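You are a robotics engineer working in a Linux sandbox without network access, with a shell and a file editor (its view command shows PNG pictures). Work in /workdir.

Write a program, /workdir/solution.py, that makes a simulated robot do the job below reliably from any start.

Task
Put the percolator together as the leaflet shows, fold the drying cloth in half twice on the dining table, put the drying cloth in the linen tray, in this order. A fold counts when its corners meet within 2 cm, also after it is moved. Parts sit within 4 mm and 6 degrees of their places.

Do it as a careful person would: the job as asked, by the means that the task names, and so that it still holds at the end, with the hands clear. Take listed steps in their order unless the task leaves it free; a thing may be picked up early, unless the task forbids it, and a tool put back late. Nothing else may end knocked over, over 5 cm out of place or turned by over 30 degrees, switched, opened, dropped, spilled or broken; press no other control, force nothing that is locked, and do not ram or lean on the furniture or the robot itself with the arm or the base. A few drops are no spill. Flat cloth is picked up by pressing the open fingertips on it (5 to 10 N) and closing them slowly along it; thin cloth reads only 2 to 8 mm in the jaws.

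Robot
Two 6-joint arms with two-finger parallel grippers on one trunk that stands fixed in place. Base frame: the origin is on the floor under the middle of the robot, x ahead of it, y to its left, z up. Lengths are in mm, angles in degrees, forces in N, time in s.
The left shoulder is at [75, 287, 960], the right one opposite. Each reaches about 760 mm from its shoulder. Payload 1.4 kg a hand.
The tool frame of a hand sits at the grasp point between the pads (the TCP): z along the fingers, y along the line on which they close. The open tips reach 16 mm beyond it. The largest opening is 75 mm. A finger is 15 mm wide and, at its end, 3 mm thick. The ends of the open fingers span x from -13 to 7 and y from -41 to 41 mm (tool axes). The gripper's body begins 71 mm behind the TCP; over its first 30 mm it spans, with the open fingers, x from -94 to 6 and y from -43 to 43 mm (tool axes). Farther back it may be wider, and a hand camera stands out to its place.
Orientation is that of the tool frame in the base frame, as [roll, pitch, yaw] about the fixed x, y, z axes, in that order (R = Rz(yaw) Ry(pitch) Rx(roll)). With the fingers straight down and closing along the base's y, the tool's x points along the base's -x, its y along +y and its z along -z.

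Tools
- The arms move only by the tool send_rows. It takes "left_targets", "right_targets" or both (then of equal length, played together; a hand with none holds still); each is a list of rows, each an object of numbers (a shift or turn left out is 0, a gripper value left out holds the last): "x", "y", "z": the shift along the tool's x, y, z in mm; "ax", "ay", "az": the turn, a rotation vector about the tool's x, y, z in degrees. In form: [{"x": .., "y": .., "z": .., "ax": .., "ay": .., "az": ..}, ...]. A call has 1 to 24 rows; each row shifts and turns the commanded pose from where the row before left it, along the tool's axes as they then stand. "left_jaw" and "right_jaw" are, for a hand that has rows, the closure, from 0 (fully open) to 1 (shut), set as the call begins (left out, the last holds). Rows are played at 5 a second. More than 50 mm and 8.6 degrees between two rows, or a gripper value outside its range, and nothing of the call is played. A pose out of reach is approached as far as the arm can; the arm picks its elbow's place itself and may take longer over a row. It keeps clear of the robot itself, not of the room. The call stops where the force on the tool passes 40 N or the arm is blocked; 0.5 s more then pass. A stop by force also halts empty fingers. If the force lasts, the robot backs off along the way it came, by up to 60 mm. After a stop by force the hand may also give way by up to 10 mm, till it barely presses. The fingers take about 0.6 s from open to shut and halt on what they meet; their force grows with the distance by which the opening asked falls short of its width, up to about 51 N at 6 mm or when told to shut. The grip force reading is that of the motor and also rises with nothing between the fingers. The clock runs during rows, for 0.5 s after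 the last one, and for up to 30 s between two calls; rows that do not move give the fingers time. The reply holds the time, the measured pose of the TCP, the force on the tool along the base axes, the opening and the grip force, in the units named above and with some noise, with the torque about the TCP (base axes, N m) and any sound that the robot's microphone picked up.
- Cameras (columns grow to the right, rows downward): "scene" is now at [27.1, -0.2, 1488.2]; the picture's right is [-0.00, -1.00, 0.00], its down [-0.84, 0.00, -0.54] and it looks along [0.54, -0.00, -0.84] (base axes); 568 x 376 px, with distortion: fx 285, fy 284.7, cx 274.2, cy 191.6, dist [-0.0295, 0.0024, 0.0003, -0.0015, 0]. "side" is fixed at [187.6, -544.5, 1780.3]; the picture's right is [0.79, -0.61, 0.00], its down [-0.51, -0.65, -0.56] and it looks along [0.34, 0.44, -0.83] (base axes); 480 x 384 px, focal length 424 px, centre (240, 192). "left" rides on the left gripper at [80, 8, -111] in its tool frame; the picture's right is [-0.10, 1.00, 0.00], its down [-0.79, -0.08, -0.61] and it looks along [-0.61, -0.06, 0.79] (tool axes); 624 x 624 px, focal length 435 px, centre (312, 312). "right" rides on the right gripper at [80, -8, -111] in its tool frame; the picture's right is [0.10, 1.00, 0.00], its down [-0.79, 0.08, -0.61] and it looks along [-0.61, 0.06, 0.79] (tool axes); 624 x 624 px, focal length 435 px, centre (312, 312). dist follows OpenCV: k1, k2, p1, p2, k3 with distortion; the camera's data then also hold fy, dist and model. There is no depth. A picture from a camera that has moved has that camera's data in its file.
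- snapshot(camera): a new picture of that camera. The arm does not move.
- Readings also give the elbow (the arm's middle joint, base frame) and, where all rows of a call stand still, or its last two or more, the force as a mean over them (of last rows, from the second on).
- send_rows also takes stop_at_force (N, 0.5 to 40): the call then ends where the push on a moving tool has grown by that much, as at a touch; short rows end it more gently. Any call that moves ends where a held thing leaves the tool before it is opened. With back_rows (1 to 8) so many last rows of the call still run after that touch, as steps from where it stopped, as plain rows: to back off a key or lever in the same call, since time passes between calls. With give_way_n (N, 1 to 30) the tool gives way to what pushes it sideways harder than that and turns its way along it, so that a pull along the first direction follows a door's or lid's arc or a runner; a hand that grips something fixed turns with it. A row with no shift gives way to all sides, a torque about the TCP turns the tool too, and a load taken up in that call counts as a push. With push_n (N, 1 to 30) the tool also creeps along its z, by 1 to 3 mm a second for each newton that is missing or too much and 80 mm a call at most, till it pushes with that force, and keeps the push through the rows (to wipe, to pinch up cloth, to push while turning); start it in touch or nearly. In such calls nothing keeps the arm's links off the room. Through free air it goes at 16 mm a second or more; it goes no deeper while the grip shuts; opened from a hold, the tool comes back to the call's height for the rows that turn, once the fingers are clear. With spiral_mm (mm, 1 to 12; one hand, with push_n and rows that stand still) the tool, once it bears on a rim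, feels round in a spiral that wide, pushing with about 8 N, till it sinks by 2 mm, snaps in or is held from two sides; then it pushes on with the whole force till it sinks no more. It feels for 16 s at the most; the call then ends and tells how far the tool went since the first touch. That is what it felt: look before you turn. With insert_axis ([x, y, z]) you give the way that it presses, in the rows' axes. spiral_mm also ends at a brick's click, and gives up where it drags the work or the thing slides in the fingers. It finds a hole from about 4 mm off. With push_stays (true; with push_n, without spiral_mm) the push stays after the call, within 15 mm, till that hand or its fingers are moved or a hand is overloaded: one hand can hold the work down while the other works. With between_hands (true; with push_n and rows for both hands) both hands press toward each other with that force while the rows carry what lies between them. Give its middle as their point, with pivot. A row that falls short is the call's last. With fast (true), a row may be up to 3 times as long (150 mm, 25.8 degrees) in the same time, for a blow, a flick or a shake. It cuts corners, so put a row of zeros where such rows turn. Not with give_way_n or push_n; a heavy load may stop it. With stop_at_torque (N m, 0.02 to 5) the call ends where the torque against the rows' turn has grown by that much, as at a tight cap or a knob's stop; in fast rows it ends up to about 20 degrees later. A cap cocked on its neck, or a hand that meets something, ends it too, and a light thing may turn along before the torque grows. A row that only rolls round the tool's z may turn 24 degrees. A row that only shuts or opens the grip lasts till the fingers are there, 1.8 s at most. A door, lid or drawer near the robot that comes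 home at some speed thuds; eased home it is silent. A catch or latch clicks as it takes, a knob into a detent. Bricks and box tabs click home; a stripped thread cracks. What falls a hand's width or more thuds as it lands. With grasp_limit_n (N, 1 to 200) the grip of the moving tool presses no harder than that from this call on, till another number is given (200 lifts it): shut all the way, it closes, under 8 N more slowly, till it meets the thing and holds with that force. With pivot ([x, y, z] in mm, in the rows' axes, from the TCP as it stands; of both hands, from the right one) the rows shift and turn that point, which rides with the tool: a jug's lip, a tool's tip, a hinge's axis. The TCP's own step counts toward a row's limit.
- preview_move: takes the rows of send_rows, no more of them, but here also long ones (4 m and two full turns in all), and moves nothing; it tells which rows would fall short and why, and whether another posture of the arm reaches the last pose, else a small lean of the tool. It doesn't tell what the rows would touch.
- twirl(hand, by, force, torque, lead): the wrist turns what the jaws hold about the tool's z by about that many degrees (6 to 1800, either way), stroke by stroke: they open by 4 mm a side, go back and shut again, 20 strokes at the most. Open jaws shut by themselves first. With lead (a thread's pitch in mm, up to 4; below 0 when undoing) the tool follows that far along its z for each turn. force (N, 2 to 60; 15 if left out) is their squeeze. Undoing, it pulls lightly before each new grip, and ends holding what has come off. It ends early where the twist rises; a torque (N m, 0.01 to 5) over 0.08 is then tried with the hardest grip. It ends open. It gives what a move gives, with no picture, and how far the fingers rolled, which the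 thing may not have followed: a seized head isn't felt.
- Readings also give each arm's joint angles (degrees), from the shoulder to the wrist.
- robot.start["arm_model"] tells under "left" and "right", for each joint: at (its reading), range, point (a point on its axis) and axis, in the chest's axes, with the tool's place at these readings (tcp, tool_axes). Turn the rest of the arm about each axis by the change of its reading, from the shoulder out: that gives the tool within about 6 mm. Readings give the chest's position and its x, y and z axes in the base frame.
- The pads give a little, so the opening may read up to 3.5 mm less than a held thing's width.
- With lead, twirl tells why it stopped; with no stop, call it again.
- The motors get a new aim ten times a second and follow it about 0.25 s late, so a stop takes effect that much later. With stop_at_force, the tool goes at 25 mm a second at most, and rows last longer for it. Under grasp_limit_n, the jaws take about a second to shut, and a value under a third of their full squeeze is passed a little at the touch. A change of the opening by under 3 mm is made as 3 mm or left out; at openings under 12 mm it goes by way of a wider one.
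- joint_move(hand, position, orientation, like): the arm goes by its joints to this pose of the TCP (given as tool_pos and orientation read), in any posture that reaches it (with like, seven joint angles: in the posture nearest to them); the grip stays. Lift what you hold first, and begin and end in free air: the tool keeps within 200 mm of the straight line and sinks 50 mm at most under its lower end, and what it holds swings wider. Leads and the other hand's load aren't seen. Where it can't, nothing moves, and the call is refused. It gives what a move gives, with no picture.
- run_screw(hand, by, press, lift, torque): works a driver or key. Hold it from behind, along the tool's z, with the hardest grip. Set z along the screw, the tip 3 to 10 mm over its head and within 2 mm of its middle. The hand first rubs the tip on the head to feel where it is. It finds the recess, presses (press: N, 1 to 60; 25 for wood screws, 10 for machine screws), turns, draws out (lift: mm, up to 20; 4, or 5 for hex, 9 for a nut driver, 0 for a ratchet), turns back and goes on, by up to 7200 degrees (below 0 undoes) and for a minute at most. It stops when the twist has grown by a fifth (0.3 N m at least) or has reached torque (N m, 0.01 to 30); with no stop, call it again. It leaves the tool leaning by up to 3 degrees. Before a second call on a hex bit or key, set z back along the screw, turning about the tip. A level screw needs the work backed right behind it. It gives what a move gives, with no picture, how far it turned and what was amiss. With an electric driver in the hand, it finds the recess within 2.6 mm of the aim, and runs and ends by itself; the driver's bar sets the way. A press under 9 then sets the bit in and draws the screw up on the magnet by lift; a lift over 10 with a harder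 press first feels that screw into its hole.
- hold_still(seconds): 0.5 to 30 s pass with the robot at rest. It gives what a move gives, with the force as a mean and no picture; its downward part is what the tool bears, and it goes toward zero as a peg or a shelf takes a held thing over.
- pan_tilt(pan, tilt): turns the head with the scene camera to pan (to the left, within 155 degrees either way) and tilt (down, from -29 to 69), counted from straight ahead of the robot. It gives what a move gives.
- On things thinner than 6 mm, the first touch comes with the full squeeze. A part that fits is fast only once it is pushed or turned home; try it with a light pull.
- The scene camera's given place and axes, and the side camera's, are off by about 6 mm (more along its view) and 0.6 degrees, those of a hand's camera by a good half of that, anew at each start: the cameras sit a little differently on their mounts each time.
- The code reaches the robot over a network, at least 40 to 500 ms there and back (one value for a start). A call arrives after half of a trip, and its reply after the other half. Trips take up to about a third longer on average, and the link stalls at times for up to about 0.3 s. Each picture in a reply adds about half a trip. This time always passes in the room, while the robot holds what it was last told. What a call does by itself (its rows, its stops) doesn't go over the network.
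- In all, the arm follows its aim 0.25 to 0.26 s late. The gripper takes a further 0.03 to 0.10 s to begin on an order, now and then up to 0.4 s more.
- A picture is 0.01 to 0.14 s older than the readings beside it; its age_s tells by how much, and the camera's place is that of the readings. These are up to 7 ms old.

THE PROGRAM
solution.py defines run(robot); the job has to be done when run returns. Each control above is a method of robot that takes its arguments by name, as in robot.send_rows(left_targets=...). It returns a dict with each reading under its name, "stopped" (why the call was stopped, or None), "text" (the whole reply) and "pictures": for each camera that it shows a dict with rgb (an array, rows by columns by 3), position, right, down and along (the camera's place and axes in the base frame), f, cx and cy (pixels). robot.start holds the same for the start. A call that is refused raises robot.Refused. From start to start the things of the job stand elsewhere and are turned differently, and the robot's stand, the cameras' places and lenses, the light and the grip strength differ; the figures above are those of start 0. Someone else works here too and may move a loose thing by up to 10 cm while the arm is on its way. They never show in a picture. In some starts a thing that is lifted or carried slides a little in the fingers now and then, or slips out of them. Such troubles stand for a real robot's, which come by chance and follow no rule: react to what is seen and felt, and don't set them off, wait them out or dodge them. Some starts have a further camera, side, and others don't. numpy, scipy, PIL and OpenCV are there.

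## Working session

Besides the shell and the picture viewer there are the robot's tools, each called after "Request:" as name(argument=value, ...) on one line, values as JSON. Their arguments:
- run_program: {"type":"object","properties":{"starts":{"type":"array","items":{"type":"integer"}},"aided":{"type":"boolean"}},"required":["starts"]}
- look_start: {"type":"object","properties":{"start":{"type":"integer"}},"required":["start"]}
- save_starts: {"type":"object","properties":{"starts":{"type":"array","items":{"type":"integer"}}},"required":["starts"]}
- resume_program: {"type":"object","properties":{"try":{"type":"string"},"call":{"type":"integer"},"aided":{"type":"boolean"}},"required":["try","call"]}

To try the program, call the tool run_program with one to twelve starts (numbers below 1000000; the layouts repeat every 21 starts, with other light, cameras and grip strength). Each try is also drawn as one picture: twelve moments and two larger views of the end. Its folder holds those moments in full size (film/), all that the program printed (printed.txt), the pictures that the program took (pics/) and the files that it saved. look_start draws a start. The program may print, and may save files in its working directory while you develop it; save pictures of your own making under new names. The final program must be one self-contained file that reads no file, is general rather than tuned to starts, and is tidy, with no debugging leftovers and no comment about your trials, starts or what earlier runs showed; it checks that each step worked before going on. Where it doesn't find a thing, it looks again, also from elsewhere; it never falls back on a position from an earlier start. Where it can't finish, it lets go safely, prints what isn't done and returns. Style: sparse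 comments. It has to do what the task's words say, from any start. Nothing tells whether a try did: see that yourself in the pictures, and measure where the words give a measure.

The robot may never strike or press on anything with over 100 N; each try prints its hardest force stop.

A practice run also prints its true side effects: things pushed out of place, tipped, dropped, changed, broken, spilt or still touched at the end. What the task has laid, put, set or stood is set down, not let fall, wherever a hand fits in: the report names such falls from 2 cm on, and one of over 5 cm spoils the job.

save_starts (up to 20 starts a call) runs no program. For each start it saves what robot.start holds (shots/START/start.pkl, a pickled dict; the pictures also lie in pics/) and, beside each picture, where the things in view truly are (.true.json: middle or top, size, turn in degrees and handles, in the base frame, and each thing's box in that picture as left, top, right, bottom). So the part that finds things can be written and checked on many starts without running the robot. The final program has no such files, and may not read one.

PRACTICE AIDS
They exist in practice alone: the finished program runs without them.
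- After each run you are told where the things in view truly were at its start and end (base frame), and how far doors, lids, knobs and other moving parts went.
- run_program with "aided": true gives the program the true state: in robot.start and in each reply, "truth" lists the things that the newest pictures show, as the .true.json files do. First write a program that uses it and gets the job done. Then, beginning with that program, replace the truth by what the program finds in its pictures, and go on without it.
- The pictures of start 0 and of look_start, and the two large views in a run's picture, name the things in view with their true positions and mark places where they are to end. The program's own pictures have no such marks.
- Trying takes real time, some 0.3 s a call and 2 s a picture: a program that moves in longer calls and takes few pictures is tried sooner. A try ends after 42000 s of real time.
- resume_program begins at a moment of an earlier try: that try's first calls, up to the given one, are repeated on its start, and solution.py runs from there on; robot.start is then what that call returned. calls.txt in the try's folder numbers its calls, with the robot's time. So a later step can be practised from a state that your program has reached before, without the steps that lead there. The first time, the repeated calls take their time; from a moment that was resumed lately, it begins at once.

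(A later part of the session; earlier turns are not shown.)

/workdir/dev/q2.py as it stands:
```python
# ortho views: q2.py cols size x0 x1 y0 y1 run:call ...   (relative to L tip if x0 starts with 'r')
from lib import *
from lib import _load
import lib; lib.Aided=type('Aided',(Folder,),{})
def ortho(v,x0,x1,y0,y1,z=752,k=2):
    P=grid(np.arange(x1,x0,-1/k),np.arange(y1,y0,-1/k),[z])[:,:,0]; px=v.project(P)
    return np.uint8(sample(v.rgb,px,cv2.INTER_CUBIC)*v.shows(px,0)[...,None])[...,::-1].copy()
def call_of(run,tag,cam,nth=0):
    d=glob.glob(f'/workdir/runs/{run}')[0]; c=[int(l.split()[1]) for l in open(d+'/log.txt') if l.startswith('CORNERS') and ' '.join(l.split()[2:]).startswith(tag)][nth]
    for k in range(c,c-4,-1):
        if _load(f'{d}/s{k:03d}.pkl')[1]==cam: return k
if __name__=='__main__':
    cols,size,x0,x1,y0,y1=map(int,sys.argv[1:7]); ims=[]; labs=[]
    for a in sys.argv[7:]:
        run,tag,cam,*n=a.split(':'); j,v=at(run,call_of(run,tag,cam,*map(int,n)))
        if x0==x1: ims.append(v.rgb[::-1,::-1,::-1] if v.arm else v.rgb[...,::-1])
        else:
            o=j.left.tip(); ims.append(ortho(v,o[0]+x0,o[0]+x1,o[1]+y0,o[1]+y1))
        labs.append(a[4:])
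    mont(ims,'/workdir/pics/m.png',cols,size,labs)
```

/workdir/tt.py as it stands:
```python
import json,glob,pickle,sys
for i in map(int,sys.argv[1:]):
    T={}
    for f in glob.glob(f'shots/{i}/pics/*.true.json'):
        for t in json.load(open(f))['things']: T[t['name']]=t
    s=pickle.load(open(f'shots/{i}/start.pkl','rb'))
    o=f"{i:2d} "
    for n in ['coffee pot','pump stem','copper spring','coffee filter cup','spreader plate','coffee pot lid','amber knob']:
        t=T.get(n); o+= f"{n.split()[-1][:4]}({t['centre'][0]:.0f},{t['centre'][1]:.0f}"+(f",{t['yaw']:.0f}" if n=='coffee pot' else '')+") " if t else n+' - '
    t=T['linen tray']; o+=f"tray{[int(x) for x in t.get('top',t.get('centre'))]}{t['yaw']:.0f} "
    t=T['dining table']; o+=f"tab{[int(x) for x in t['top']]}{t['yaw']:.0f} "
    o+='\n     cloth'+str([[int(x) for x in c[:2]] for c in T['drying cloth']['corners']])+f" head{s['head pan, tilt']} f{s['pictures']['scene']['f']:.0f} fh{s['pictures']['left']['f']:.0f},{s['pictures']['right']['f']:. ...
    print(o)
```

```bash
cd /workdir && grep -n "^class \|    def " dev/src/b_vision.py dev/src/c_room.py && sed -n '/^class Tray/,/^class Leaflet/p' dev/src/b_vision.py dev/src/c_room.py; cat dev/q9.py
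```

```text
dev/src/b_vision.py:3:class Shape:
dev/src/b_vision.py:8:    def __init__(self, section, rims, sides):
dev/src/b_vision.py:15:    def distance(self, points):
dev/src/b_vision.py:21:    def marks(self):
dev/src/b_vision.py:29:    def edges(self, eye, step):
dev/src/b_vision.py:50:    def hides(self, points, eye):
dev/src/b_vision.py:87:class Part:
dev/src/b_vision.py:90:    def __init__(self, name, belief):
dev/src/b_vision.py:97:    def seated(self):
dev/src/b_vision.py:100:    def put(self, place, spread, carrier=None):
dev/src/b_vision.py:105:    def attach(self, arm):
dev/src/b_vision.py:114:    def anchor(self):
dev/src/b_vision.py:118:    def pose(self):
dev/src/b_vision.py:123:    def at(self, height=0.0):
dev/src/b_vision.py:127:    def twist(self):
dev/src/b_vision.py:131:    def edges(self, eye, step):
dev/src/b_vision.py:134:    def hides(self, points, eye):
dev/src/b_vision.py:139:class Flat:
dev/src/b_vision.py:142:    def __init__(self, name, belief):
dev/src/b_vision.py:146:    def put(self, place, yaw, spread):
dev/src/b_vision.py:150:    def pose(self):
dev/src/b_vision.py:154:    def at(self, *offset):
dev/src/b_vision.py:158:    def twist(self):
dev/src/b_vision.py:162:class Cloth(Flat):
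dev/src/b_vision.py:171:    def unwaved(self, x, y):
dev/src/b_vision.py:174:    def dark(self, x, y):
dev/src/b_vision.py:178:    def edges(self, eye, step):
dev/src/b_vision.py:188:    def align(self, view, covers, prior, mask, errors, bands, span=(-250, 250), height=1.0):
dev/src/b_vision.py:205:    def fit(self, view, covers):
dev/src/b_vision.py:219:    def strays(self, view):
dev/src/b_vision.py:225:    def flap_marks(self, half, height):
dev/src/b_vision.py:230:    def fit_flap(self, view, covers, half, corner, yaw, height):
dev/src/b_vision.py:239:class Tray(Flat):
dev/src/b_vision.py:244:    def ring(self, beyond, height, step):
dev/src/b_vision.py:248:    def marks(self):
dev/src/b_vision.py:252:    def edges(self, eye, step):
dev/src/b_vision.py:264:class Leaflet:
dev/src/b_vision.py:269:    def __init__(self, foot, yaw):
dev/src/b_vision.py:273:    def marks(cls):
dev/src/b_vision.py:279:    def hides(self, points, eye):
dev/src/b_vision.py:286:    def distance(self, points):
dev/src/b_vision.py:292:class Fingers:
dev/src/b_vision.py:308:    def __init__(self, arm):
dev/src/b_vision.py:312:    def edges(self, eye, step):
dev/src/b_vision.py:322:    def hides(self, points, eye):
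dev/src/b_vision.py:334:class View:
dev/src/b_vision.py:337:    def __init__(self, picture, name, belief, arm=None):
dev/src/b_vision.py:357:    def pose(self):
dev/src/b_vision.py:364:    def twist(self):
dev/src/b_vision.py:370:    def project(self, points):
dev/src/b_vision.py:375:    def cast(self, pixels, height=TABLE):
dev/src/b_vision.py:381:    def shows(self, pixels, margin=5):
dev/src/b_vision.py:384:    def motion(self, points):
dev/src/b_vision.py:392:    def free(self):
dev/src/b_vision.py:402:    def tints(self):
dev/src/b_vision.py:413:    def likeness(self, name):
dev/src/b_vision.py:418:    def teal(self):
dev/src/b_vision.py:422:    def cloth(self, height=TABLE + 2):
dev/src/b_vision.py:426:    def match(self, tone, marks, places, yaws, floor):
dev/src/b_vision.py:438:    def directions(self, blur):
dev/src/b_vision.py:448:    def nearest_edges(self, pixels, normals, reach):
dev/src/b_vision.py:467:class Outline:
dev/src/b_vision.py:470:    def __init__(self, view, body, covers):
dev/src/b_vision.py:480:    def projected(self):
dev/src/b_vision.py:487:    def lock(self, belief):
dev/src/b_vision.py:507:    def measure(self, reach):
dev/src/c_room.py:21:class Room:
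dev/src/c_room.py:24:    def __init__(self, belief):
dev/src/c_room.py:29:    def standing(self):
dev/src/c_room.py:32:    def distance(self, points, skip=()):
dev/src/c_room.py:50:    def balls(self, arm, q, width=None, load=True):
dev/src/c_room.py:64:    def clearance(self, arm, q, width=None, skip=(), load=True, table=0.0):
dev/src/c_room.py:75:    def route(self, arm, goal, margin=20.0):
dev/src/c_room.py:86:        def leg(a, b):
class Tray(Flat):
    """The linen tray; its x runs along its length."""

    HALF, WALL, FLOOR, HEIGHT = np.array([135.0, 105.0]), 8.0, 7.0, 30.0

    def ring(self, beyond, height, step):
        x, y = self.HALF + beyond
        return polyline([(x, y, height), (-x, y, height), (-x, -y, height), (x, -y, height), (x, y, height)], step)

    def marks(self):
        rim, outside = self.ring(-self.WALL / 2, self.HEIGHT, 30), self.ring(16, self.HEIGHT / 2, 30)
        return np.vstack([rim, outside]), np.r_[np.ones(len(rim)), -np.ones(len(outside))]

    def edges(self, eye, step):
        points, tangents = [], []
        for axis, sign in itertools.product((0, 1), (-1, 1)):
            out, along, half = sign * EYE[axis], EYE[1 - axis], self.HALF[axis]
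            lines = [(half, self.HEIGHT), (half - self.WALL, self.HEIGHT),
                     (half, 0) if eye @ out > half else (half - self.WALL, self.FLOOR)]
            for (reach, height), t in itertools.product(lines, np.arange(20, self.HALF[1 - axis] - 20, 3 * step)):
                points += [reach * out + height * UP + side * t * along for side in (-1, 1)]
                tangents += [along, along]
        return np.array(points), np.array(tangents)


class Leaflet:
from q2 import *
for d in sorted(glob.glob('/workdir/runs/09[5-9]_*')):
    run=d.split('/')[-1]
    for n in (0,1):
        try: j,v=at(run,call_of(run,'scooped','left',n))
        except Exception as e: continue
        R=j.left.pose()[1]; off=grid([-35],np.arange(-26,26,.5),np.arange(-75,20,.5))[0]; px=v.project(j.left.tip()+off@R.T)
        t=cv2.morphologyEx(np.uint8(sample(np.float32(v.teal()),px)>.5),cv2.MORPH_OPEN,np.ones((5,5)))>0
        print(run,n,'overlap',-off[t][:,2].min() if t.any() else None)
for d in sorted(glob.glob('/workdir/runs/09[59]_*')):
    run=d.split('/')[-1]
    for n in (0,1):
        out=[]
        for cam in('left','right'):
            try: j,v=at(run,call_of(run,'pinched',cam,n))
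            except Exception as e: continue
            a=j.arms[cam]; x,y,_=((v.cloth()-a.tip())@j.cloth.pose()[1]).T; k=(np.abs(x)<170)&(y>-50)&(y<(60 if cam=='left' else 140))
            out+=[cam[0],np.percentile(x[k],[.05,99.95]).round(),a.width]
        if out: print(run,n,*out)
```

```bash
cd /workdir && sed -n '139,238p;334,466p' dev/src/b_vision.py; cat dev/src/c_room.py; cat dev/q2.py dev/q5.py
```

```text
class Flat:
    """A thing that lies flat on the table."""

    def __init__(self, name, belief):
        self.name, self.belief, self.known = name, belief, False
        belief.reset(name, 0, np.ones(3))

    def put(self, place, yaw, spread):
        self.known = True
        self.belief.reset(self.name, [*place[:2], yaw * DEG], [spread, spread, spread / 250])

    def pose(self):
        x, y, yaw = self.belief[self.name]
        return np.array([x, y, TABLE]), rot(UP * yaw)

    def at(self, *offset):
        p, R = self.pose()
        return p + R @ offset

    def twist(self):
        return self.belief.place(self.name, twists(self.pose()[0], EYE)[:, [0, 1, 5]])


class Cloth(Flat):
    """The drying cloth, or the part of it that lies on top. Its stripes run along its y; they and its ends are wavy."""

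    HALF = np.array([140.5, 201.5])
    STRIPES = np.clip(38.5 * np.arange(8)[:, None] - [152.1, 130.6], -138.7, None)
    WAVE = np.arange(-200, 201, 40), [-2.5, 0, 2.6, 2.4, 2.2, 5.6, 9.1, 7.3, 2.5, 0.6, 3.2]
    BOW = STRIPES.mean(1), [-0.5, 2.3, 7.3, 10.3, 8.6, 6.5, 6, 4.5]
    CORNER = np.array([140.7, -199.3, 0])

    def unwaved(self, x, y):
        return x - np.interp(y + 0.156 * x, *self.WAVE), y - np.interp(x, *self.BOW)

    def dark(self, x, y):
        x, y = self.unwaved(x, y)
        return ((self.STRIPES[:, 0] < x[..., None]) & (x[..., None] < self.STRIPES[:, 1])).any(-1) & (np.abs(y) < self.HALF[1])

    def edges(self, eye, step):
        """Points and tangents round the bands that are being fitted, clockwise."""
        points = []
        for (near, far), ends in itertools.product(self.bands, (-1, 1)):
            side, end = far if ends > 0 else near, ends * self.HALF[1]
            points += [(side, y, 0, -ends, 0) for y in np.arange(-180, 191, 10)]
            points += [(x, end + np.interp(x, *self.BOW), ends, 0, 0) for x in np.arange(near + 5, far - 4, 3)]
        x, y, *tangents = np.array([point for point in points if self.span[0] < point[1] < self.span[1]]).T
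        return np.c_[x + np.interp(y + 0.156 * x, *self.WAVE), y, self.height + 0 * x], np.array(tangents).T

    def align(self, view, covers, prior, mask, errors, bands, span=(-250, 250), height=1.0):
        """Fit these bands to a mask. Gives the share of their edges that are in place."""
        self.bands, self.span, self.height = bands, span, height
        field = np.float32(distance_transform_edt(1 - mask) - distance_transform_edt(mask))
        field -= 0.5 * np.sign(field) + 1.0
        for error in errors:
            outline = Outline(view, self, covers)
            if len(outline.points) < 16:
                return 0.0
            pixels, normals, motion, twist = outline.projected()
            moves = np.einsum("nk,nkt->nt", normals, motion)
            scale = norm(moves[:, :3])
            offsets = sample(field, pixels[None])[0] / scale
            weights = np.sqrt(min(1, 30 / len(pixels)) / (error ** 2 + offsets ** 2))
            self.belief.update(prior, moves * (weights / scale)[:, None] @ twist, offsets * weights)
        return np.mean(np.abs(offsets) < 2.5)

    def fit(self, view, covers):
        """Fit the open cloth to a picture, by its outline and then by its stripes."""
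        teal, hull, prior = view.teal(), np.zeros(view.size[::-1], np.uint8), self.belief.save()
        pixels = np.argwhere(teal)[:, ::-1]
        pixels = pixels[(np.abs((view.cast(pixels) - self.pose()[0]) @ self.pose()[1])[:, :2] < self.HALF + 60).all(1)]
        if len(pixels) < 500:
            return 0.0
        cv2.fillPoly(hull, [cv2.convexHull(np.int32(pixels))], 1)
        self.align(view, covers, prior, hull, (12, 8, 5, 4), [self.STRIPES.ravel()[[0, -1]]])
        match = self.align(view, covers, prior, teal, (3, 2, 1.2, 1.2), self.STRIPES)
        if match < MATCH:
            self.belief.restore(prior)
        return match

    def strays(self, view):
        """The share of the dark stripes in a picture that lies beside the open cloth's place."""
        p, R = self.pose()
        beyond = (np.abs((view.cloth() - p) @ R)[:, :2] - self.HALF).max(1)
        return np.sum((beyond > 18) & (beyond < 110)) / (np.sum(beyond < 110) + 500)

    def flap_marks(self, half, height):
        """Points round the free corner that lies on top: of the far half (1) after one fold, of the near (-1) after two."""
        points = grid(np.arange(-115, 30, 4), np.arange(-30, 100, 6), [height]).reshape(-1, 3)
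        return points, np.where(self.dark(*(half * (points + self.CORNER)).T[:2]), 1.0, -1.0)

    def fit_flap(self, view, covers, half, corner, yaw, height):
        """Fit the layer on top, from a guess at its free corner. Gives that corner, the layer's axes and the match."""
        self.put(corner - rot(UP * yaw * DEG) @ self.CORNER, yaw + 90 * (1 - half), 6)
        bands = self.STRIPES[4:] if half > 0 else self.STRIPES[:3]
        match = self.align(view, covers, self.belief.save(), view.teal(), (4, 3, 2, 1.2, 1.2), bands,
                           sorted([-250 * half, -105 * half]), height)
        return self.at(*half * self.CORNER), rot(UP * heading(half * self.pose()[1][:, 0]) * DEG), match


class View:
    """One picture, with its camera's pose as it is believed to be."""

    def __init__(self, picture, name, belief, arm=None):
        self.name, self.belief, self.arm = name, belief, arm
        self.f, self.centre = picture["f"], np.array([picture["cx"], picture["cy"]]) - 0.5
        self.given, self.rgb = picture_pose(picture), np.asarray(picture["rgb"], np.uint8)
        if "dist" in picture:
            lens = np.array([[self.f, 0, self.centre[0]], [0, picture.get("fy", self.f), self.centre[1]], [0, 0, 1]])
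            ideal = np.array([[self.f, 0, self.centre[0]], [0, self.f, self.centre[1]], [0, 0, 1]])
            maps = cv2.initUndistortRectifyMap(lens, np.array(picture["dist"], float), EYE, ideal,
                                               self.rgb.shape[1::-1], cv2.CV_32FC1)
            self.rgb = cv2.remap(self.rgb, *maps, cv2.INTER_CUBIC, borderMode=cv2.BORDER_REPLICATE)
        self.size = np.array(self.rgb.shape[1::-1])
        self.image = cv2.GaussianBlur(np.sqrt(self.rgb.astype(np.float32) + 8) * 16, (0, 0), 0.7)
        self.maps = {}
        if arm:
            arm.R = self.given[1] @ arm.mount[1].T
            arm.p = self.given[0] - arm.R @ arm.mount[0]
            belief.reset(arm.side + " play", 0, arm.PLAY)
        elif name not in belief.index:
            belief.reset(name, 0, [5, 5, 8] + [0.6 * DEG] * 3)

    def pose(self):
        if self.arm:
            (p, R), error = self.arm.pose(), self.belief[self.name + " mount"]
            return p + R @ (self.arm.mount[0] + error[:3]), R @ rot(error[3:]) @ self.arm.mount[1]
        (p, R), error = self.given, self.belief[self.name]
        return p + R @ error[:3], R @ rot(error[3:])

    def twist(self):
        if self.arm:
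            own = twists(self.pose()[0], self.arm.pose()[1])
            return self.arm.twist() + self.belief.place(self.name + " mount", own)
        return self.belief.place(self.name, twists(*self.pose()))

    def project(self, points):
        p, R = self.pose()
        seen = (points - p) @ R
        return seen[..., :2] / np.maximum(seen[..., 2:], 1) * self.f + self.centre

    def cast(self, pixels, height=TABLE):
        """Where the rays through these pixels meet a level plane."""
        p, R = self.pose()
        rays = (np.asarray(pixels) - self.centre) / self.f @ R[:, :2].T + R[:, 2]
        return p + rays * (height - p[2]) / np.minimum(rays[..., 2:], -1e-3)

    def shows(self, pixels, margin=5):
        return ((pixels > margin) & (pixels < self.size - 1 - margin)).all(-1)

    def motion(self, points):
        """How the pixels of these points move per unit of twist: n x 2 x 6."""
        p, R = self.pose()
        seen = (points - p) @ R
        depth = np.maximum(seen[:, 2], 1)[:, None, None]
        shift = (R.T[:2] - seen[:, :2, None] / depth * R[:, 2]) * self.f / depth
        return np.concatenate([shift, np.cross(points[:, None], shift)], -1)

    def free(self):
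        """1 for the pixels that the camera's own hand leaves free."""
        if "free" not in self.maps:
            pixels = grid(*(np.arange(4.0, size, 8) for size in self.size))
            hidden = np.zeros(pixels.shape[:2], bool)
            if self.arm:
                hidden = Fingers(self.arm).hides(self.cast(pixels.reshape(-1, 2)), self.pose()[0]).reshape(hidden.shape)
            self.maps["free"] = cv2.resize(cv2.erode(np.float32(~hidden.T), None), tuple(map(int, self.size)))
        return self.maps["free"]

    def tints(self):
        """Logs of green to red, of blue to green and of the brightness, less those of the table top."""
        if "tints" not in self.maps:
            r, g, b = np.log(cv2.GaussianBlur(self.rgb.astype(np.float32) + 8, (0, 0), 0.7)).transpose(2, 0, 1)
            tints, wood = np.dstack([g - r, b - g, (r + g + b) / 3]), np.array([-0.04, -0.08, 5.1])
            pixels = self.project(grid(np.arange(290, 660, 8), np.arange(-380, 560, 8), [TABLE]).reshape(1, -1, 3))
            seen = sample(tints, pixels)[self.shows(pixels) & (sample(self.free(), pixels) > 0.9)]
            seen = seen[(np.abs(seen - wood) < [0.2, 0.25, 0.8]).all(1)]
            self.maps["tints"] = tints - np.float32(np.median(np.vstack([seen, [wood] * 20]), 0))
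        return self.maps["tints"]

    def likeness(self, name):
        """How much each pixel has this thing's colour, from 0 to 1."""
        tint, spread = np.float32(TINTS[name])
        return np.exp(-0.5 * np.square((self.tints() - tint) / spread).sum(2))

    def teal(self):
        tints = self.tints()
        return cv2.morphologyEx(np.uint8((tints[..., 0] > 0.42) & (tints[..., 1] < 0.5 * tints[..., 0] + 0.05)), cv2.MORPH_OPEN, np.ones((2, 2)))

    def cloth(self, height=TABLE + 2):
        """The points of the cloth's dark stripes, taken to lie at this height."""
        return self.cast(np.argwhere(self.teal())[:, ::-1], height)

    def match(self, tone, marks, places, yaws, floor):
        """For each place and yaw: how well a tone picture follows the signs of the marks, from -1 to 1."""
        points, signs = marks
        pixels = self.project(places[:, None] + points @ rot(np.multiply.outer(yaws * DEG, UP)).swapaxes(-1, -2))
        values, weights = sample(np.dstack([tone, self.free()]), pixels).transpose(2, 0, 1)
        weights = weights * self.shows(pixels, 1)
        shares = [weights[:, signs == sign].mean(1) + 1e-6 for sign in (1, -1)]
        high, low = ((values * weights)[:, signs == sign].mean(1) / share for sign, share in zip((1, -1), shares))
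        scatter = (np.square(values - np.where(signs > 0, high[:, None], low[:, None])) * weights).mean(1)
        contrast = (high - low) / np.sqrt((high - low) ** 2 + 4 * scatter + floor ** 2)
        return contrast * np.clip(2 * np.minimum(*shares) - 0.4, 0, 1)

    def directions(self, blur):
        """Edge strength by doubled angle, as two channels."""
        if blur not in self.maps:
            smooth = cv2.GaussianBlur(self.image, (0, 0), min(0.6 * blur, 1.3))
            gx, gy = cv2.Sobel(smooth, -1, 1, 0) / 8, cv2.Sobel(smooth, -1, 0, 1) / 8
            xx, xy, yy = (gx * gx).mean(2), (gx * gy).mean(2), (gy * gy).mean(2)
            field = np.dstack([xx - yy, 2 * xy]) / (xx + yy + 9)[..., None]
            self.maps[blur] = cv2.GaussianBlur(field, (0, 0), 0.6 * blur) if blur > 1.5 else field
        return self.maps[blur]

    def nearest_edges(self, pixels, normals, reach):
        """Offsets along the normals to the best edge within reach, and the edges' strength from 0 to 1."""
        steps = np.arange(-reach - 1.5, reach + 1.6, 0.5)
        line = pixels[:, None] + steps[:, None] * normals[:, None]
        sideways = normals[:, None, ::-1] * [-1.2, 1.2]
        profile = sum(sample(self.image, line + k * sideways, cv2.INTER_CUBIC) for k in (-1, 0, 1)) / 3
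        slope = np.sqrt(np.square(profile[:, 2:] - profile[:, :-2]).mean(2))
        middle = slope[:, 1:-1]
        merit = ((middle > slope[:, :-2]) & (middle >= slope[:, 2:])) * middle / (middle + 8)
        best, rows = (merit * np.exp(-0.5 * (steps[2:-2] / (0.6 * reach)) ** 2)).argmax(1), np.arange(len(pixels))
        a, b, c = (slope[rows, best + k] for k in range(3))
        offsets = steps[best + 2] + np.clip(0.25 * (a - c) / np.minimum(a - 2 * b + c, -1e-6), -0.5, 0.5)
        return offsets, (merit[rows, best] > 0) * np.clip((b - 2) / 8, 0, 1)


def sample(image, pixels, how=cv2.INTER_LINEAR):
    return cv2.remap(image, pixels.astype(np.float32), None, how, borderMode=cv2.BORDER_REPLICATE)




def box_distance(points, middle, half, yaw=0.0):
    beyond = np.abs((points - middle) @ rot(UP * yaw * DEG)) - half
    return norm(np.maximum(beyond, 0)) + np.minimum(beyond.max(-1), 0)


def hand_balls(arm, width):
    """Balls (x, y, z, radius) that outline a hand in its tool frame."""
    balls = []
    for z, side in itertools.product(np.r_[16:-50:-4, -57, -63, -69], (-1, 1)):
        thick, far = (np.interp(z, Fingers.DEPTHS, v) for v in (Fingers.THICKNESS, Fingers.FAR_SIDE))
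        corners = [(5.4, thick), (far, 0), (far, thick)] + [(5.4, 0), (far / 3, thick), (far / 1.5, thick)] * int(z % 12 == 4 or z < -50)
        balls += [(x, side * (width / 2 + y), z, 0) for x, y in corners]
    balls += [(x, y, -76, 10) for x in (-86, -65, -44, -23, -2) for y in (-36, -12, 12, 36)]
    balls += [(x, y, -102, 16) for x in (-80, -44, -8) for y in (-30, 30)]
    balls += [(-44, 0, -125, 36), (-44, 0, -165, 36), (5, 0, -130, 13), (30, 0, -130, 13), (55, 0, -130, 13)]
    return np.array(balls + [(87, -9 * arm.mirror, -123, 20)])


class Room:
    """What stands about, for keeping the arms clear of it."""

    def __init__(self, belief):
        self.parts = {name: Part(name, belief) for name in SHAPES}
        self.arms = {}
        self.pot_yaw, self.leaflet, self.tray = 0.0, None, Tray("tray", belief)

    def standing(self):
        return [part for part in self.parts.values() if part.known and not isinstance(part.carrier, Arm)]

    def distance(self, points, skip=()):
        """From these points to the nearest thing other than the table."""
        gaps = [box_distance(points, [0, 0, 600], [162, 470, 268])]
        for part in self.standing():
            if part not in skip:
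                p, R = part.pose()
                gaps.append(part.shape.distance((points - p) @ R))
        if self.parts["pot"].known:
            x, y, z = np.moveaxis((points - self.parts["pot"].at()) @ rot(UP * self.pot_yaw * DEG), -1, 0)
            wings = np.hypot(np.maximum(np.abs(x) - 85, 0), np.maximum(np.abs(z - 68) - 39, 0))
            gaps.append(np.hypot(np.hypot(wings, np.maximum(52 - np.abs(x), 0)), y) - 8)
        if self.leaflet:
            gaps.append(self.leaflet.distance(points))
        if self.tray.known and self.tray not in skip:
            p, R = self.tray.pose()
            gaps.append(box_distance(points, p, np.r_[Tray.HALF, Tray.HEIGHT], heading(R[:, 0])))
        return np.min(gaps, 0)

    def balls(self, arm, q, width=None, load=True):
        """Centres and radii of the balls that outline an arm and its load, for a batch of joint angles."""
        p, R, axes, joints = arm.true_chain(q)
        balls = hand_balls(arm, arm.width if width is None else width)
        if load and arm.load:
            (tool_p, tool_R), (load_p, load_R) = arm.pose(), arm.load.pose()
            skin = np.array([r * level(yaw) + z * UP for r, z in arm.load.shape.section if z == 0 or r > 20
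                             for yaw in range(0, 360, 45)])
            balls = np.vstack([balls, np.c_[(skin @ load_R.T + load_p - tool_p) @ tool_R, np.zeros(len(skin))]])
        links = np.concatenate([joints[..., 3:5, :], joints[..., 4:5, :] - 25 * axes[..., 4:5, :] * arm.mirror,
                                (joints[..., 2:3, :] + 2 * joints[..., 3:4, :]) / 3], -2)
        centres = np.concatenate([balls[:, :3] @ R.swapaxes(-1, -2) + p[..., None, :], links], -2)
        return centres, np.r_[balls[:, 3], 45, 38, 38, 42]

    def clearance(self, arm, q, width=None, skip=(), load=True, table=0.0):
        """Least gap between an arm and all else; the fingers' gap to the table counts as greater by `table`."""
        centres, radii = self.balls(arm, q, width, load)
        gaps = np.minimum(self.distance(centres, skip), centres[..., 2] - TABLE + table * (radii == 0)) - radii
        gaps = np.minimum(gaps, norm((centres - arm.base)[..., :2]) - radii - 32 + np.maximum(centres[..., 2] - 1050, 0))
        other = self.arms["left" if arm.side == "right" else "right"]
        theirs, their_radii = self.balls(other, other.q)
        big, their_big = radii > 15, their_radii > 15
        apart = norm(centres[..., big, None, :] - theirs[their_big]) - radii[big, None] - their_radii[their_big]
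        return np.minimum(gaps.min(-1), apart.min((-1, -2)) - 25)

    def route(self, arm, goal, margin=20.0):
        """Joint angles from here to the goal, by way of raised poses where the direct way is not clear."""
        ends, stops = np.array([arm.q, goal]), []
        for q in ends:
            p, R = arm.true_chain(q)[:2]
            inward = unit((arm.base - p) * [1, 1, 0])
            shifts = [up * UP + back * inward for up in (30, 70, 120, 180, 250) for back in (0, 50, 120)]
            stops.append([q] + list(arm.solve(p + np.array(shifts), R, lever=25)[0]))
        allowed = np.minimum(self.clearance(arm, ends) - 0.5, margin)
        tips, known = arm.true_chain(ends)[0], {}

        def leg(a, b):
            if (a, b) not in known:
                first, last = stops[a[0]][a[1]], stops[b[0]][b[1]]
                qs = np.linspace(first, last, int(np.abs(last - first).max() / 0.03) + 2)
                away = norm(arm.true_chain(qs)[0][:, None] - tips)
                wanted = np.minimum((allowed + 0.25 * np.maximum(away - 25, 0)).min(1), margin)
                known[a, b] = (self.clearance(arm, qs) - wanted).min(), qs
            return known[a, b]

        places = [arm.true_chain(np.array(qs))[0] for qs in stops]
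        ways = sorted(itertools.product(range(len(stops[0])), repeat=2), key=lambda w: norm(
            np.diff([tips[0], places[0][w[0]], places[1][w[1]], tips[1]], axis=0)).sum())
        best = -np.inf, None
        for i, j in ways:
            legs, worst = [((0, 0), (0, i)), ((1, j), (1, 0)), ((0, i), (1, j))], np.inf
            for a, b in legs:
                worst = min(worst, leg(a, b)[0]) if worst > best[0] else worst
            if worst > best[0]:
                best = worst, np.vstack([leg(*legs[k])[1] for k in (0, 2, 1)])
            if worst >= 0:
                break
        LOG("route", i, j, round(best[0], 1), allowed)  #D
        if best[0] < -0.8 * margin:
            raise Trouble(f"no clear way for the {arm.side} arm")
        return best[1]
# ortho views: q2.py cols size x0 x1 y0 y1 run:call ...   (relative to L tip if x0 starts with 'r')
from lib import *
from lib import _load
import lib; lib.Aided=type('Aided',(Folder,),{})
def ortho(v,x0,x1,y0,y1,z=752,k=2):
    P=grid(np.arange(x1,x0,-1/k),np.arange(y1,y0,-1/k),[z])[:,:,0]; px=v.project(P)
    return np.uint8(sample(v.rgb,px,cv2.INTER_CUBIC)*v.shows(px,0)[...,None])[...,::-1].copy()
def call_of(run,tag,cam,nth=0):
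    d=glob.glob(f'/workdir/runs/{run}')[0]; c=[int(l.split()[1]) for l in open(d+'/log.txt') if l.startswith('CORNERS') and ' '.join(l.split()[2:]).startswith(tag)][nth]
    for k in range(c,c-4,-1):
        if _load(f'{d}/s{k:03d}.pkl')[1]==cam: return k
if __name__=='__main__':
    cols,size,x0,x1,y0,y1=map(int,sys.argv[1:7]); ims=[]; labs=[]
    for a in sys.argv[7:]:
        run,tag,cam,*n=a.split(':'); j,v=at(run,call_of(run,tag,cam,*map(int,n)))
        if x0==x1: ims.append(v.rgb[::-1,::-1,::-1] if v.arm else v.rgb[...,::-1])
        else:
            o=j.left.tip(); ims.append(ortho(v,o[0]+x0,o[0]+x1,o[1]+y0,o[1]+y1))
        labs.append(a[4:])
    mont(ims,'/workdir/pics/m.png',cols,size,labs)
# q5.py cols size run:tag:cam ... ; scene pictures are cropped round the left tip
from q2 import *
cols,size=map(int,sys.argv[1:3]); ims=[]; labs=[]
for a in sys.argv[3:]:
    run,tag,cam,*n=a.split(':'); j,v=at(run,call_of(run,tag,cam,*map(int,n)))
    if v.arm: im=v.rgb[::-1,::-1,::-1]
    else:
        P=(np.mean(j.T['cloth']['own_corners'],0)+j.left.tip())/2; c=v.project(P); h=170*v.f/norm(P-v.pose()[0])
        im=sample(v.rgb,c+grid(np.linspace(-h,h,size),np.linspace(-h,h,size))[...,::-1],cv2.INTER_CUBIC)[...,::-1].copy()
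    ims.append(im); labs.append(a[4:])
mont(ims,'/workdir/pics/m.png',cols,size,labs)
```

```bash
cd /workdir && cat dev/q1.py; python3 tt.py 0 1 2 3 4 5 6 7 8 9 10 11 12 13 14 15 16 17 18 19 20 | cut -c1-220
```

```text
# kinematic check of the cloth recipe on all layouts
from lib import *
import types
LOG=lambda *a,**k:None
import lib; lib.LOG=lambda *a,**k: print('     ',*a) if a[0] in('pinch',) else None
lib.CORNERS=lambda j,tag,*a,**k: j.note(tag); lib.PICS=lambda j,tag,*a,**k: j.note(tag); lib.KEEP=lambda *a:None
import os; lib._PAR.update(eval(os.environ.get('P','{}')))
class Mock(Folder):
    def play(self,paths,rest=1,**o):
        n=max(map(len,paths.values()))
        for k in range(n):
            for a,p in paths.items():
                if k<len(p):
                    q,m=a.solve(*p[k]); a.q=q; a.p,a.R=a.aim=p[k]; a.basis=a.error_basis(*a.chain(q)); self.miss=max(self.miss,m)
            for a in paths:
                c,r=self.room.balls(a,a.q); g=(self.room.distance(c,[self.room.tray] if self.rows and 'to' in self.rows[-1][0] else [])-r).min(); self.gap=min(self.gap,g); self.tab=min(self.tab,(c[r>0,2]-r[r>0]-750).min())
            (c,r),(d,s)=(self.room.balls(a,a.q) for a in(self.left,self.right)); self.arm=min(self.arm,(norm(c[r>9,None]-d[s>9])-r[r>9,None]-s[s>9]).min())
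        for a in paths:
            if a.side+'_jaw' in o: a.width=max(2,75*(1-o[a.side+'_jaw']))
    def reach(self,goals,*a,**k):
        for arm,(t,R) in goals.items(): self.dev[arm.side]=max(self.dev[arm.side],norm(rotvec(arm.stance(t,R)[1]@R.T))/DEG)
        return super().reach(goals,*a,**k)
    def note(self,tag=None):
        if tag: self.rows.append((tag,self.miss,self.gap,self.tab,self.arm,self.dev['left'],self.dev['right']))
        self.miss,self.gap,self.tab,self.arm,self.dev=0,999,999,999,{'left':0,'right':0}
    def sight_cloth(self,arm): pass
    off=0
    def require_hold(self,*a,**k): pass
    def measure_pack(self): self.note("folded"); return 188
    def view(self,c): return types.SimpleNamespace(cloth=lambda h: self.O+np.array([[-35,196,0.]])@self.A.T)
    def find_flap(self,view,half,guess,*a):
        if half>0: self.O,self.A=self.left.tip()*[1,1,0]+[5,-200,750],rot(UP*-3*DEG)
        return self.O,self.A
    def held_corner(self): return np.array([20,0,-15.])
def setup(st):
    T=things(st); j=Mock(types.SimpleNamespace(start=start(st))); j.rows=[]; j.note()
    P=j.parts; P['pot'].put(np.r_[T['pot']['centre'][:2],750],1); P['lid'].put([0,0,108],1,P['pot']); P['knob'].put([0,0,37.4],1,P['lid']); j.room.pot_yaw=T['pot']['yaw']
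    t=T['dining table']['top']; j.room.leaflet=Leaflet(np.array([t[0]+110,t[1],750]),0); t=T['linen tray']; j.room.tray.put(t.get('top') or t['centre'],(t['yaw']+180)%180-90,1)
    C=np.array(T['drying cloth']['own_corners'],float); j.cloth.put(C.mean(0),heading(C[2]+C[3]-C[0]-C[1])-90,1)
    for a in j.arms.values(): j.park(a)
    j.note(); return j,T
if __name__=='__main__':
  for st in map(int,sys.argv[1:]) if sys.argv[1:] else range(21):
    j,T=setup(st); print(st,j.cloth.at(0,0,0).round(),'leaf',j.room.leaflet.foot.round(),'tray',j.belief['tray'].round(),'pot',j.parts['pot'].at().round())
    try: j.pinch(); j.fold_once(); j.fold_again(); j.stow()
    except Trouble as e: print('   TROUBLE',e)
    for r in j.rows:
        if r[1]>3 or r[2]<10 or r[3]<5 or r[4]<25 or r[6]>8 or r[5]>(30 if r[0]=='turned' else 8) or sys.argv[1:]: print('    ',r[0],'miss %.0f gap %.0f table %.0f arms %.0f devL %.0f devR %.0f'%r[1:])
 0 pot(544,-252,20) stem(502,-402) spri(732,-223) cup(314,-327) plat(393,-233) lid(647,-412) knob(399,-338) tray[539, 421, 757]-98 tab[571, 30, 750]-90 
     cloth[[359, 247], [339, -155], [619, -165], [641, 237]] head[-0.2, 57.0] f285 fh435,435 [ 2.7100e+01 -2.0000e-01  1.4882e+03] []
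 1 pot(507,-254,1) stem(470,-411) spri(635,-153) cup(356,-335) plat(315,-232) lid(706,-316) knob(565,-398) tray[465, 404, 757]-74 tab[571, 30, 750]-90 
     cloth[[309, 239], [295, -163], [576, -169], [591, 233]] head[-1.5, 59.1] f277 fh435,435 [  24.6   -1.9 1485.6] []
 2 pot(456,-267,-1) stem(338,-400) spri(645,-360) cup(234,-426) plat(266,-219) lid(470,-401) knob(236,-337) tray[417, 411, 757]-99 tab[471, 30, 750]-90 
     cloth[[517, 237], [235, 239], [226, -164], [508, -166]] head[-1.1, 61.0] f288 fh435,435 [ 2.2300e+01 -1.3000e+00  1.4832e+03] ['leaflet']
 3 pot(438,-211,-1) stem(419,-343) spri(367,-132) cup(307,-347) plat(263,-163) lid(620,-271) knob(297,-271) tray[541, 474, 757]-89 tab[521, 80, 750]-90 
     cloth[[567, 287], [285, 289], [276, -114], [558, -116]] head[-1.7, 63.2] f239 fh435,435 [  19.5   -1.9 1480.7] []
 4 pot(443,-278,8) stem(507,-398) spri(290,-318) cup(314,-401) plat(288,-234) lid(664,-326) knob(641,-231) tray[436, 393, 765]-105 tab[521, 30, 750]-90 
     cloth[[595, 243], [314, 239], [315, -164], [595, -158]] head[4.2, 54.1] f274 fh435,435 [  30.2    5.7 1492. ] []
 5 pot(438,-215,-6) stem(495,-369) spri(374,-349) cup(296,-333) plat(278,-228) lid(723,-226) knob(619,-134) tray[425, 466, 757]-83 tab[521, 80, 750]-90 
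     cloth[[291, 303], [243, -97], [523, -127], [571, 273]] head[6.4, 62.3] f275 fh435,435 [  20.3    7.5 1481.7] []
 6 pot(487,-236,3) stem(512,-406) spri(496,-329) cup(375,-390) plat(342,-212) lid(645,-381) knob(322,-305) tray[556, 380, 757]-96 tab[571, 30, 750]-90 
     cloth[[617, 237], [335, 239], [326, -164], [608, -166]] head[-1.5, 55.0] f284 fh435,435 [  29.4   -2.  1490.8] []
 7 pot(507,-241,8) stem(419,-374) spri(511,-331) cup(290,-418) plat(337,-225) lid(678,-346) knob(310,-342) tray[513, 429, 757]-82 tab[521, 30, 750]-90 
     cloth[[567, 237], [285, 239], [276, -164], [558, -166]] head[2.0, 59.8] f316 fh435,435 [  23.9    2.4 1484.8] []
 8 pot(490,-292,0) stem(509,-425) spri(624,-312) cup(337,-428) plat(353,-271) lid(744,-415) knob(342,-354) tray[471, 368, 757]-84 tab[571, -20, 750]-90 
     cloth[[595, 175], [313, 179], [303, -224], [584, -227]] head[-2.8, 59.2] f273 fh435,435 [  24.5   -3.4 1485.4] []
 9 pot(454,-232,1) stem(410,-376) spri(705,-376) cup(659,-264) plat(306,-292) lid(537,-380) knob(322,-377) tray[528, 390, 757]-79 tab[521, 30, 750]-90 
     cloth[[325, 251], [290, -150], [570, -171], [605, 230]] head[-5.8, 63.3] f244 fh435,435 [  19.    -6.6 1480.5] []
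10 pot(439,-165,0) stem(533,-307) spri(610,-173) cup(391,-300) plat(302,-123) lid(706,-254) knob(279,-277) tray[520, 511, 757]-93 tab[521, 130, 750]-90 
     cloth[[564, 321], [283, 313], [288, -89], [569, -82]] head[12.4, 60.7] f314 fh435,435 [  21.2   14.8 1483.7] ['leaflet']
11 pot(409,-320,5) stem(387,-435) spri(530,-322) cup(260,-467) plat(255,-256) lid(578,-406) knob(251,-361) tray[441, 362, 765]-91 tab[471, -20, 750]-90 
     cloth[[525, 196], [245, 174], [270, -227], [551, -206]] head[-5.2, 63.6] f299 fh435,435 [  18.7   -5.9 1480.2] []
12 pot(463,-155,12) stem(478,-303) spri(589,-136) cup(268,-305) plat(301,-109) lid(708,-190) knob(299,-194) tray[474, 523, 757]-96 tab[521, 130, 750]-90 
     cloth[[547, 327], [266, 317], [275, -86], [555, -76]] head[12.8, 61.6] f272 fh435,435 [  19.9   15.  1482.6] ['leaflet']
13 pot(439,-365,0) stem(422,-497) spri(591,-331) cup(297,-524) plat(298,-348) lid(688,-450) knob(305,-447) tray[467, 276, 765]-96 tab[521, -70, 750]-90 
     cloth[[304, 122], [284, -280], [564, -290], [586, 112]] head[-10.8, 61.7] f249 fh435,435 [  20.3  -12.7 1482.5] []
14 pot(443,-269,-1) stem(530,-390) spri(561,-259) cup(286,-436) plat(286,-257) lid(667,-417) knob(390,-364) tray[466, 351, 765]-82 tab[521, -20, 750]-90 
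     cloth[[283, 206], [253, -195], [533, -213], [564, 189]] head[-1.0, 60.2] f310 fh435,435 [ 2.3300e+01 -1.2000e+00  1.4843e+03] []
15 pot(435,-353,12) stem(692,-374) spri(301,-282) cup(345,-510) plat(282,-351) lid(573,-501) knob(295,-421) tray[491, 305, 765]-108 tab[521, -70, 750]-90 
     cloth[[596, 142], [314, 140], [312, -263], [593, -261]] head[-6.5, 61.9] f273 fh435,435 [  20.7   -7.6 1482.2] []
16 pot(496,-295,9) stem(468,-444) spri(665,-277) cup(365,-463) plat(346,-265) lid(767,-355) knob(342,-349) tray[510, 322, 765]-92 tab[571, -20, 750]-90 
     cloth[[626, 186], [346, 160], [378, -241], [657, -215]] head[-4.8, 58.5] f310 fh435,435 [  25.1   -6.  1486.3] []
17 pot(499,-245,0) stem(492,-393) spri(652,-221) cup(367,-369) plat(362,-236) lid(634,-376) knob(335,-303) tray[508, 390, 757]-96 tab[571, 30, 750]-90 
     cloth[[620, 252], [339, 240], [350, -162], [631, -151]] head[-6.3, 62.5] f250 fh435,435 [  20.1   -7.2 1481.6] []
18 pot(437,-325,0) stem(499,-453) spri(386,-228) cup(295,-472) plat(260,-292) lid(645,-385) knob(284,-394) tray[509, 374, 757]-81 tab[521, -20, 750]-90 
     cloth[[320, 196], [299, -206], [580, -217], [602, 185]] head[-2.9, 61.4] f256 fh435,435 [  21.7   -3.4 1482.7] []
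19 pot(526,-344,17) stem(431,-492) spri(631,-187) cup(322,-528) plat(339,-305) lid(626,-494) knob(329,-422) tray[527, 277, 765]-95 tab[571, -70, 750]-90 
     cloth[[590, 139], [309, 127], [320, -275], [601, -264]] head[-9.0, 57.5] f265 fh435,435 [  25.6  -11.3 1487.5] []
20 pot(496,-326,2) stem(479,-459) spri(572,-228) cup(353,-439) plat(340,-262) lid(723,-344) knob(336,-357) tray[539, 365, 765]-66 tab[571, -20, 750]-90 
     cloth[[617, 187], [335, 189], [326, -214], [608, -216]] head[-2.5, 58.0] f288 fh435,435 [  25.9   -3.2 1486.9] []
```

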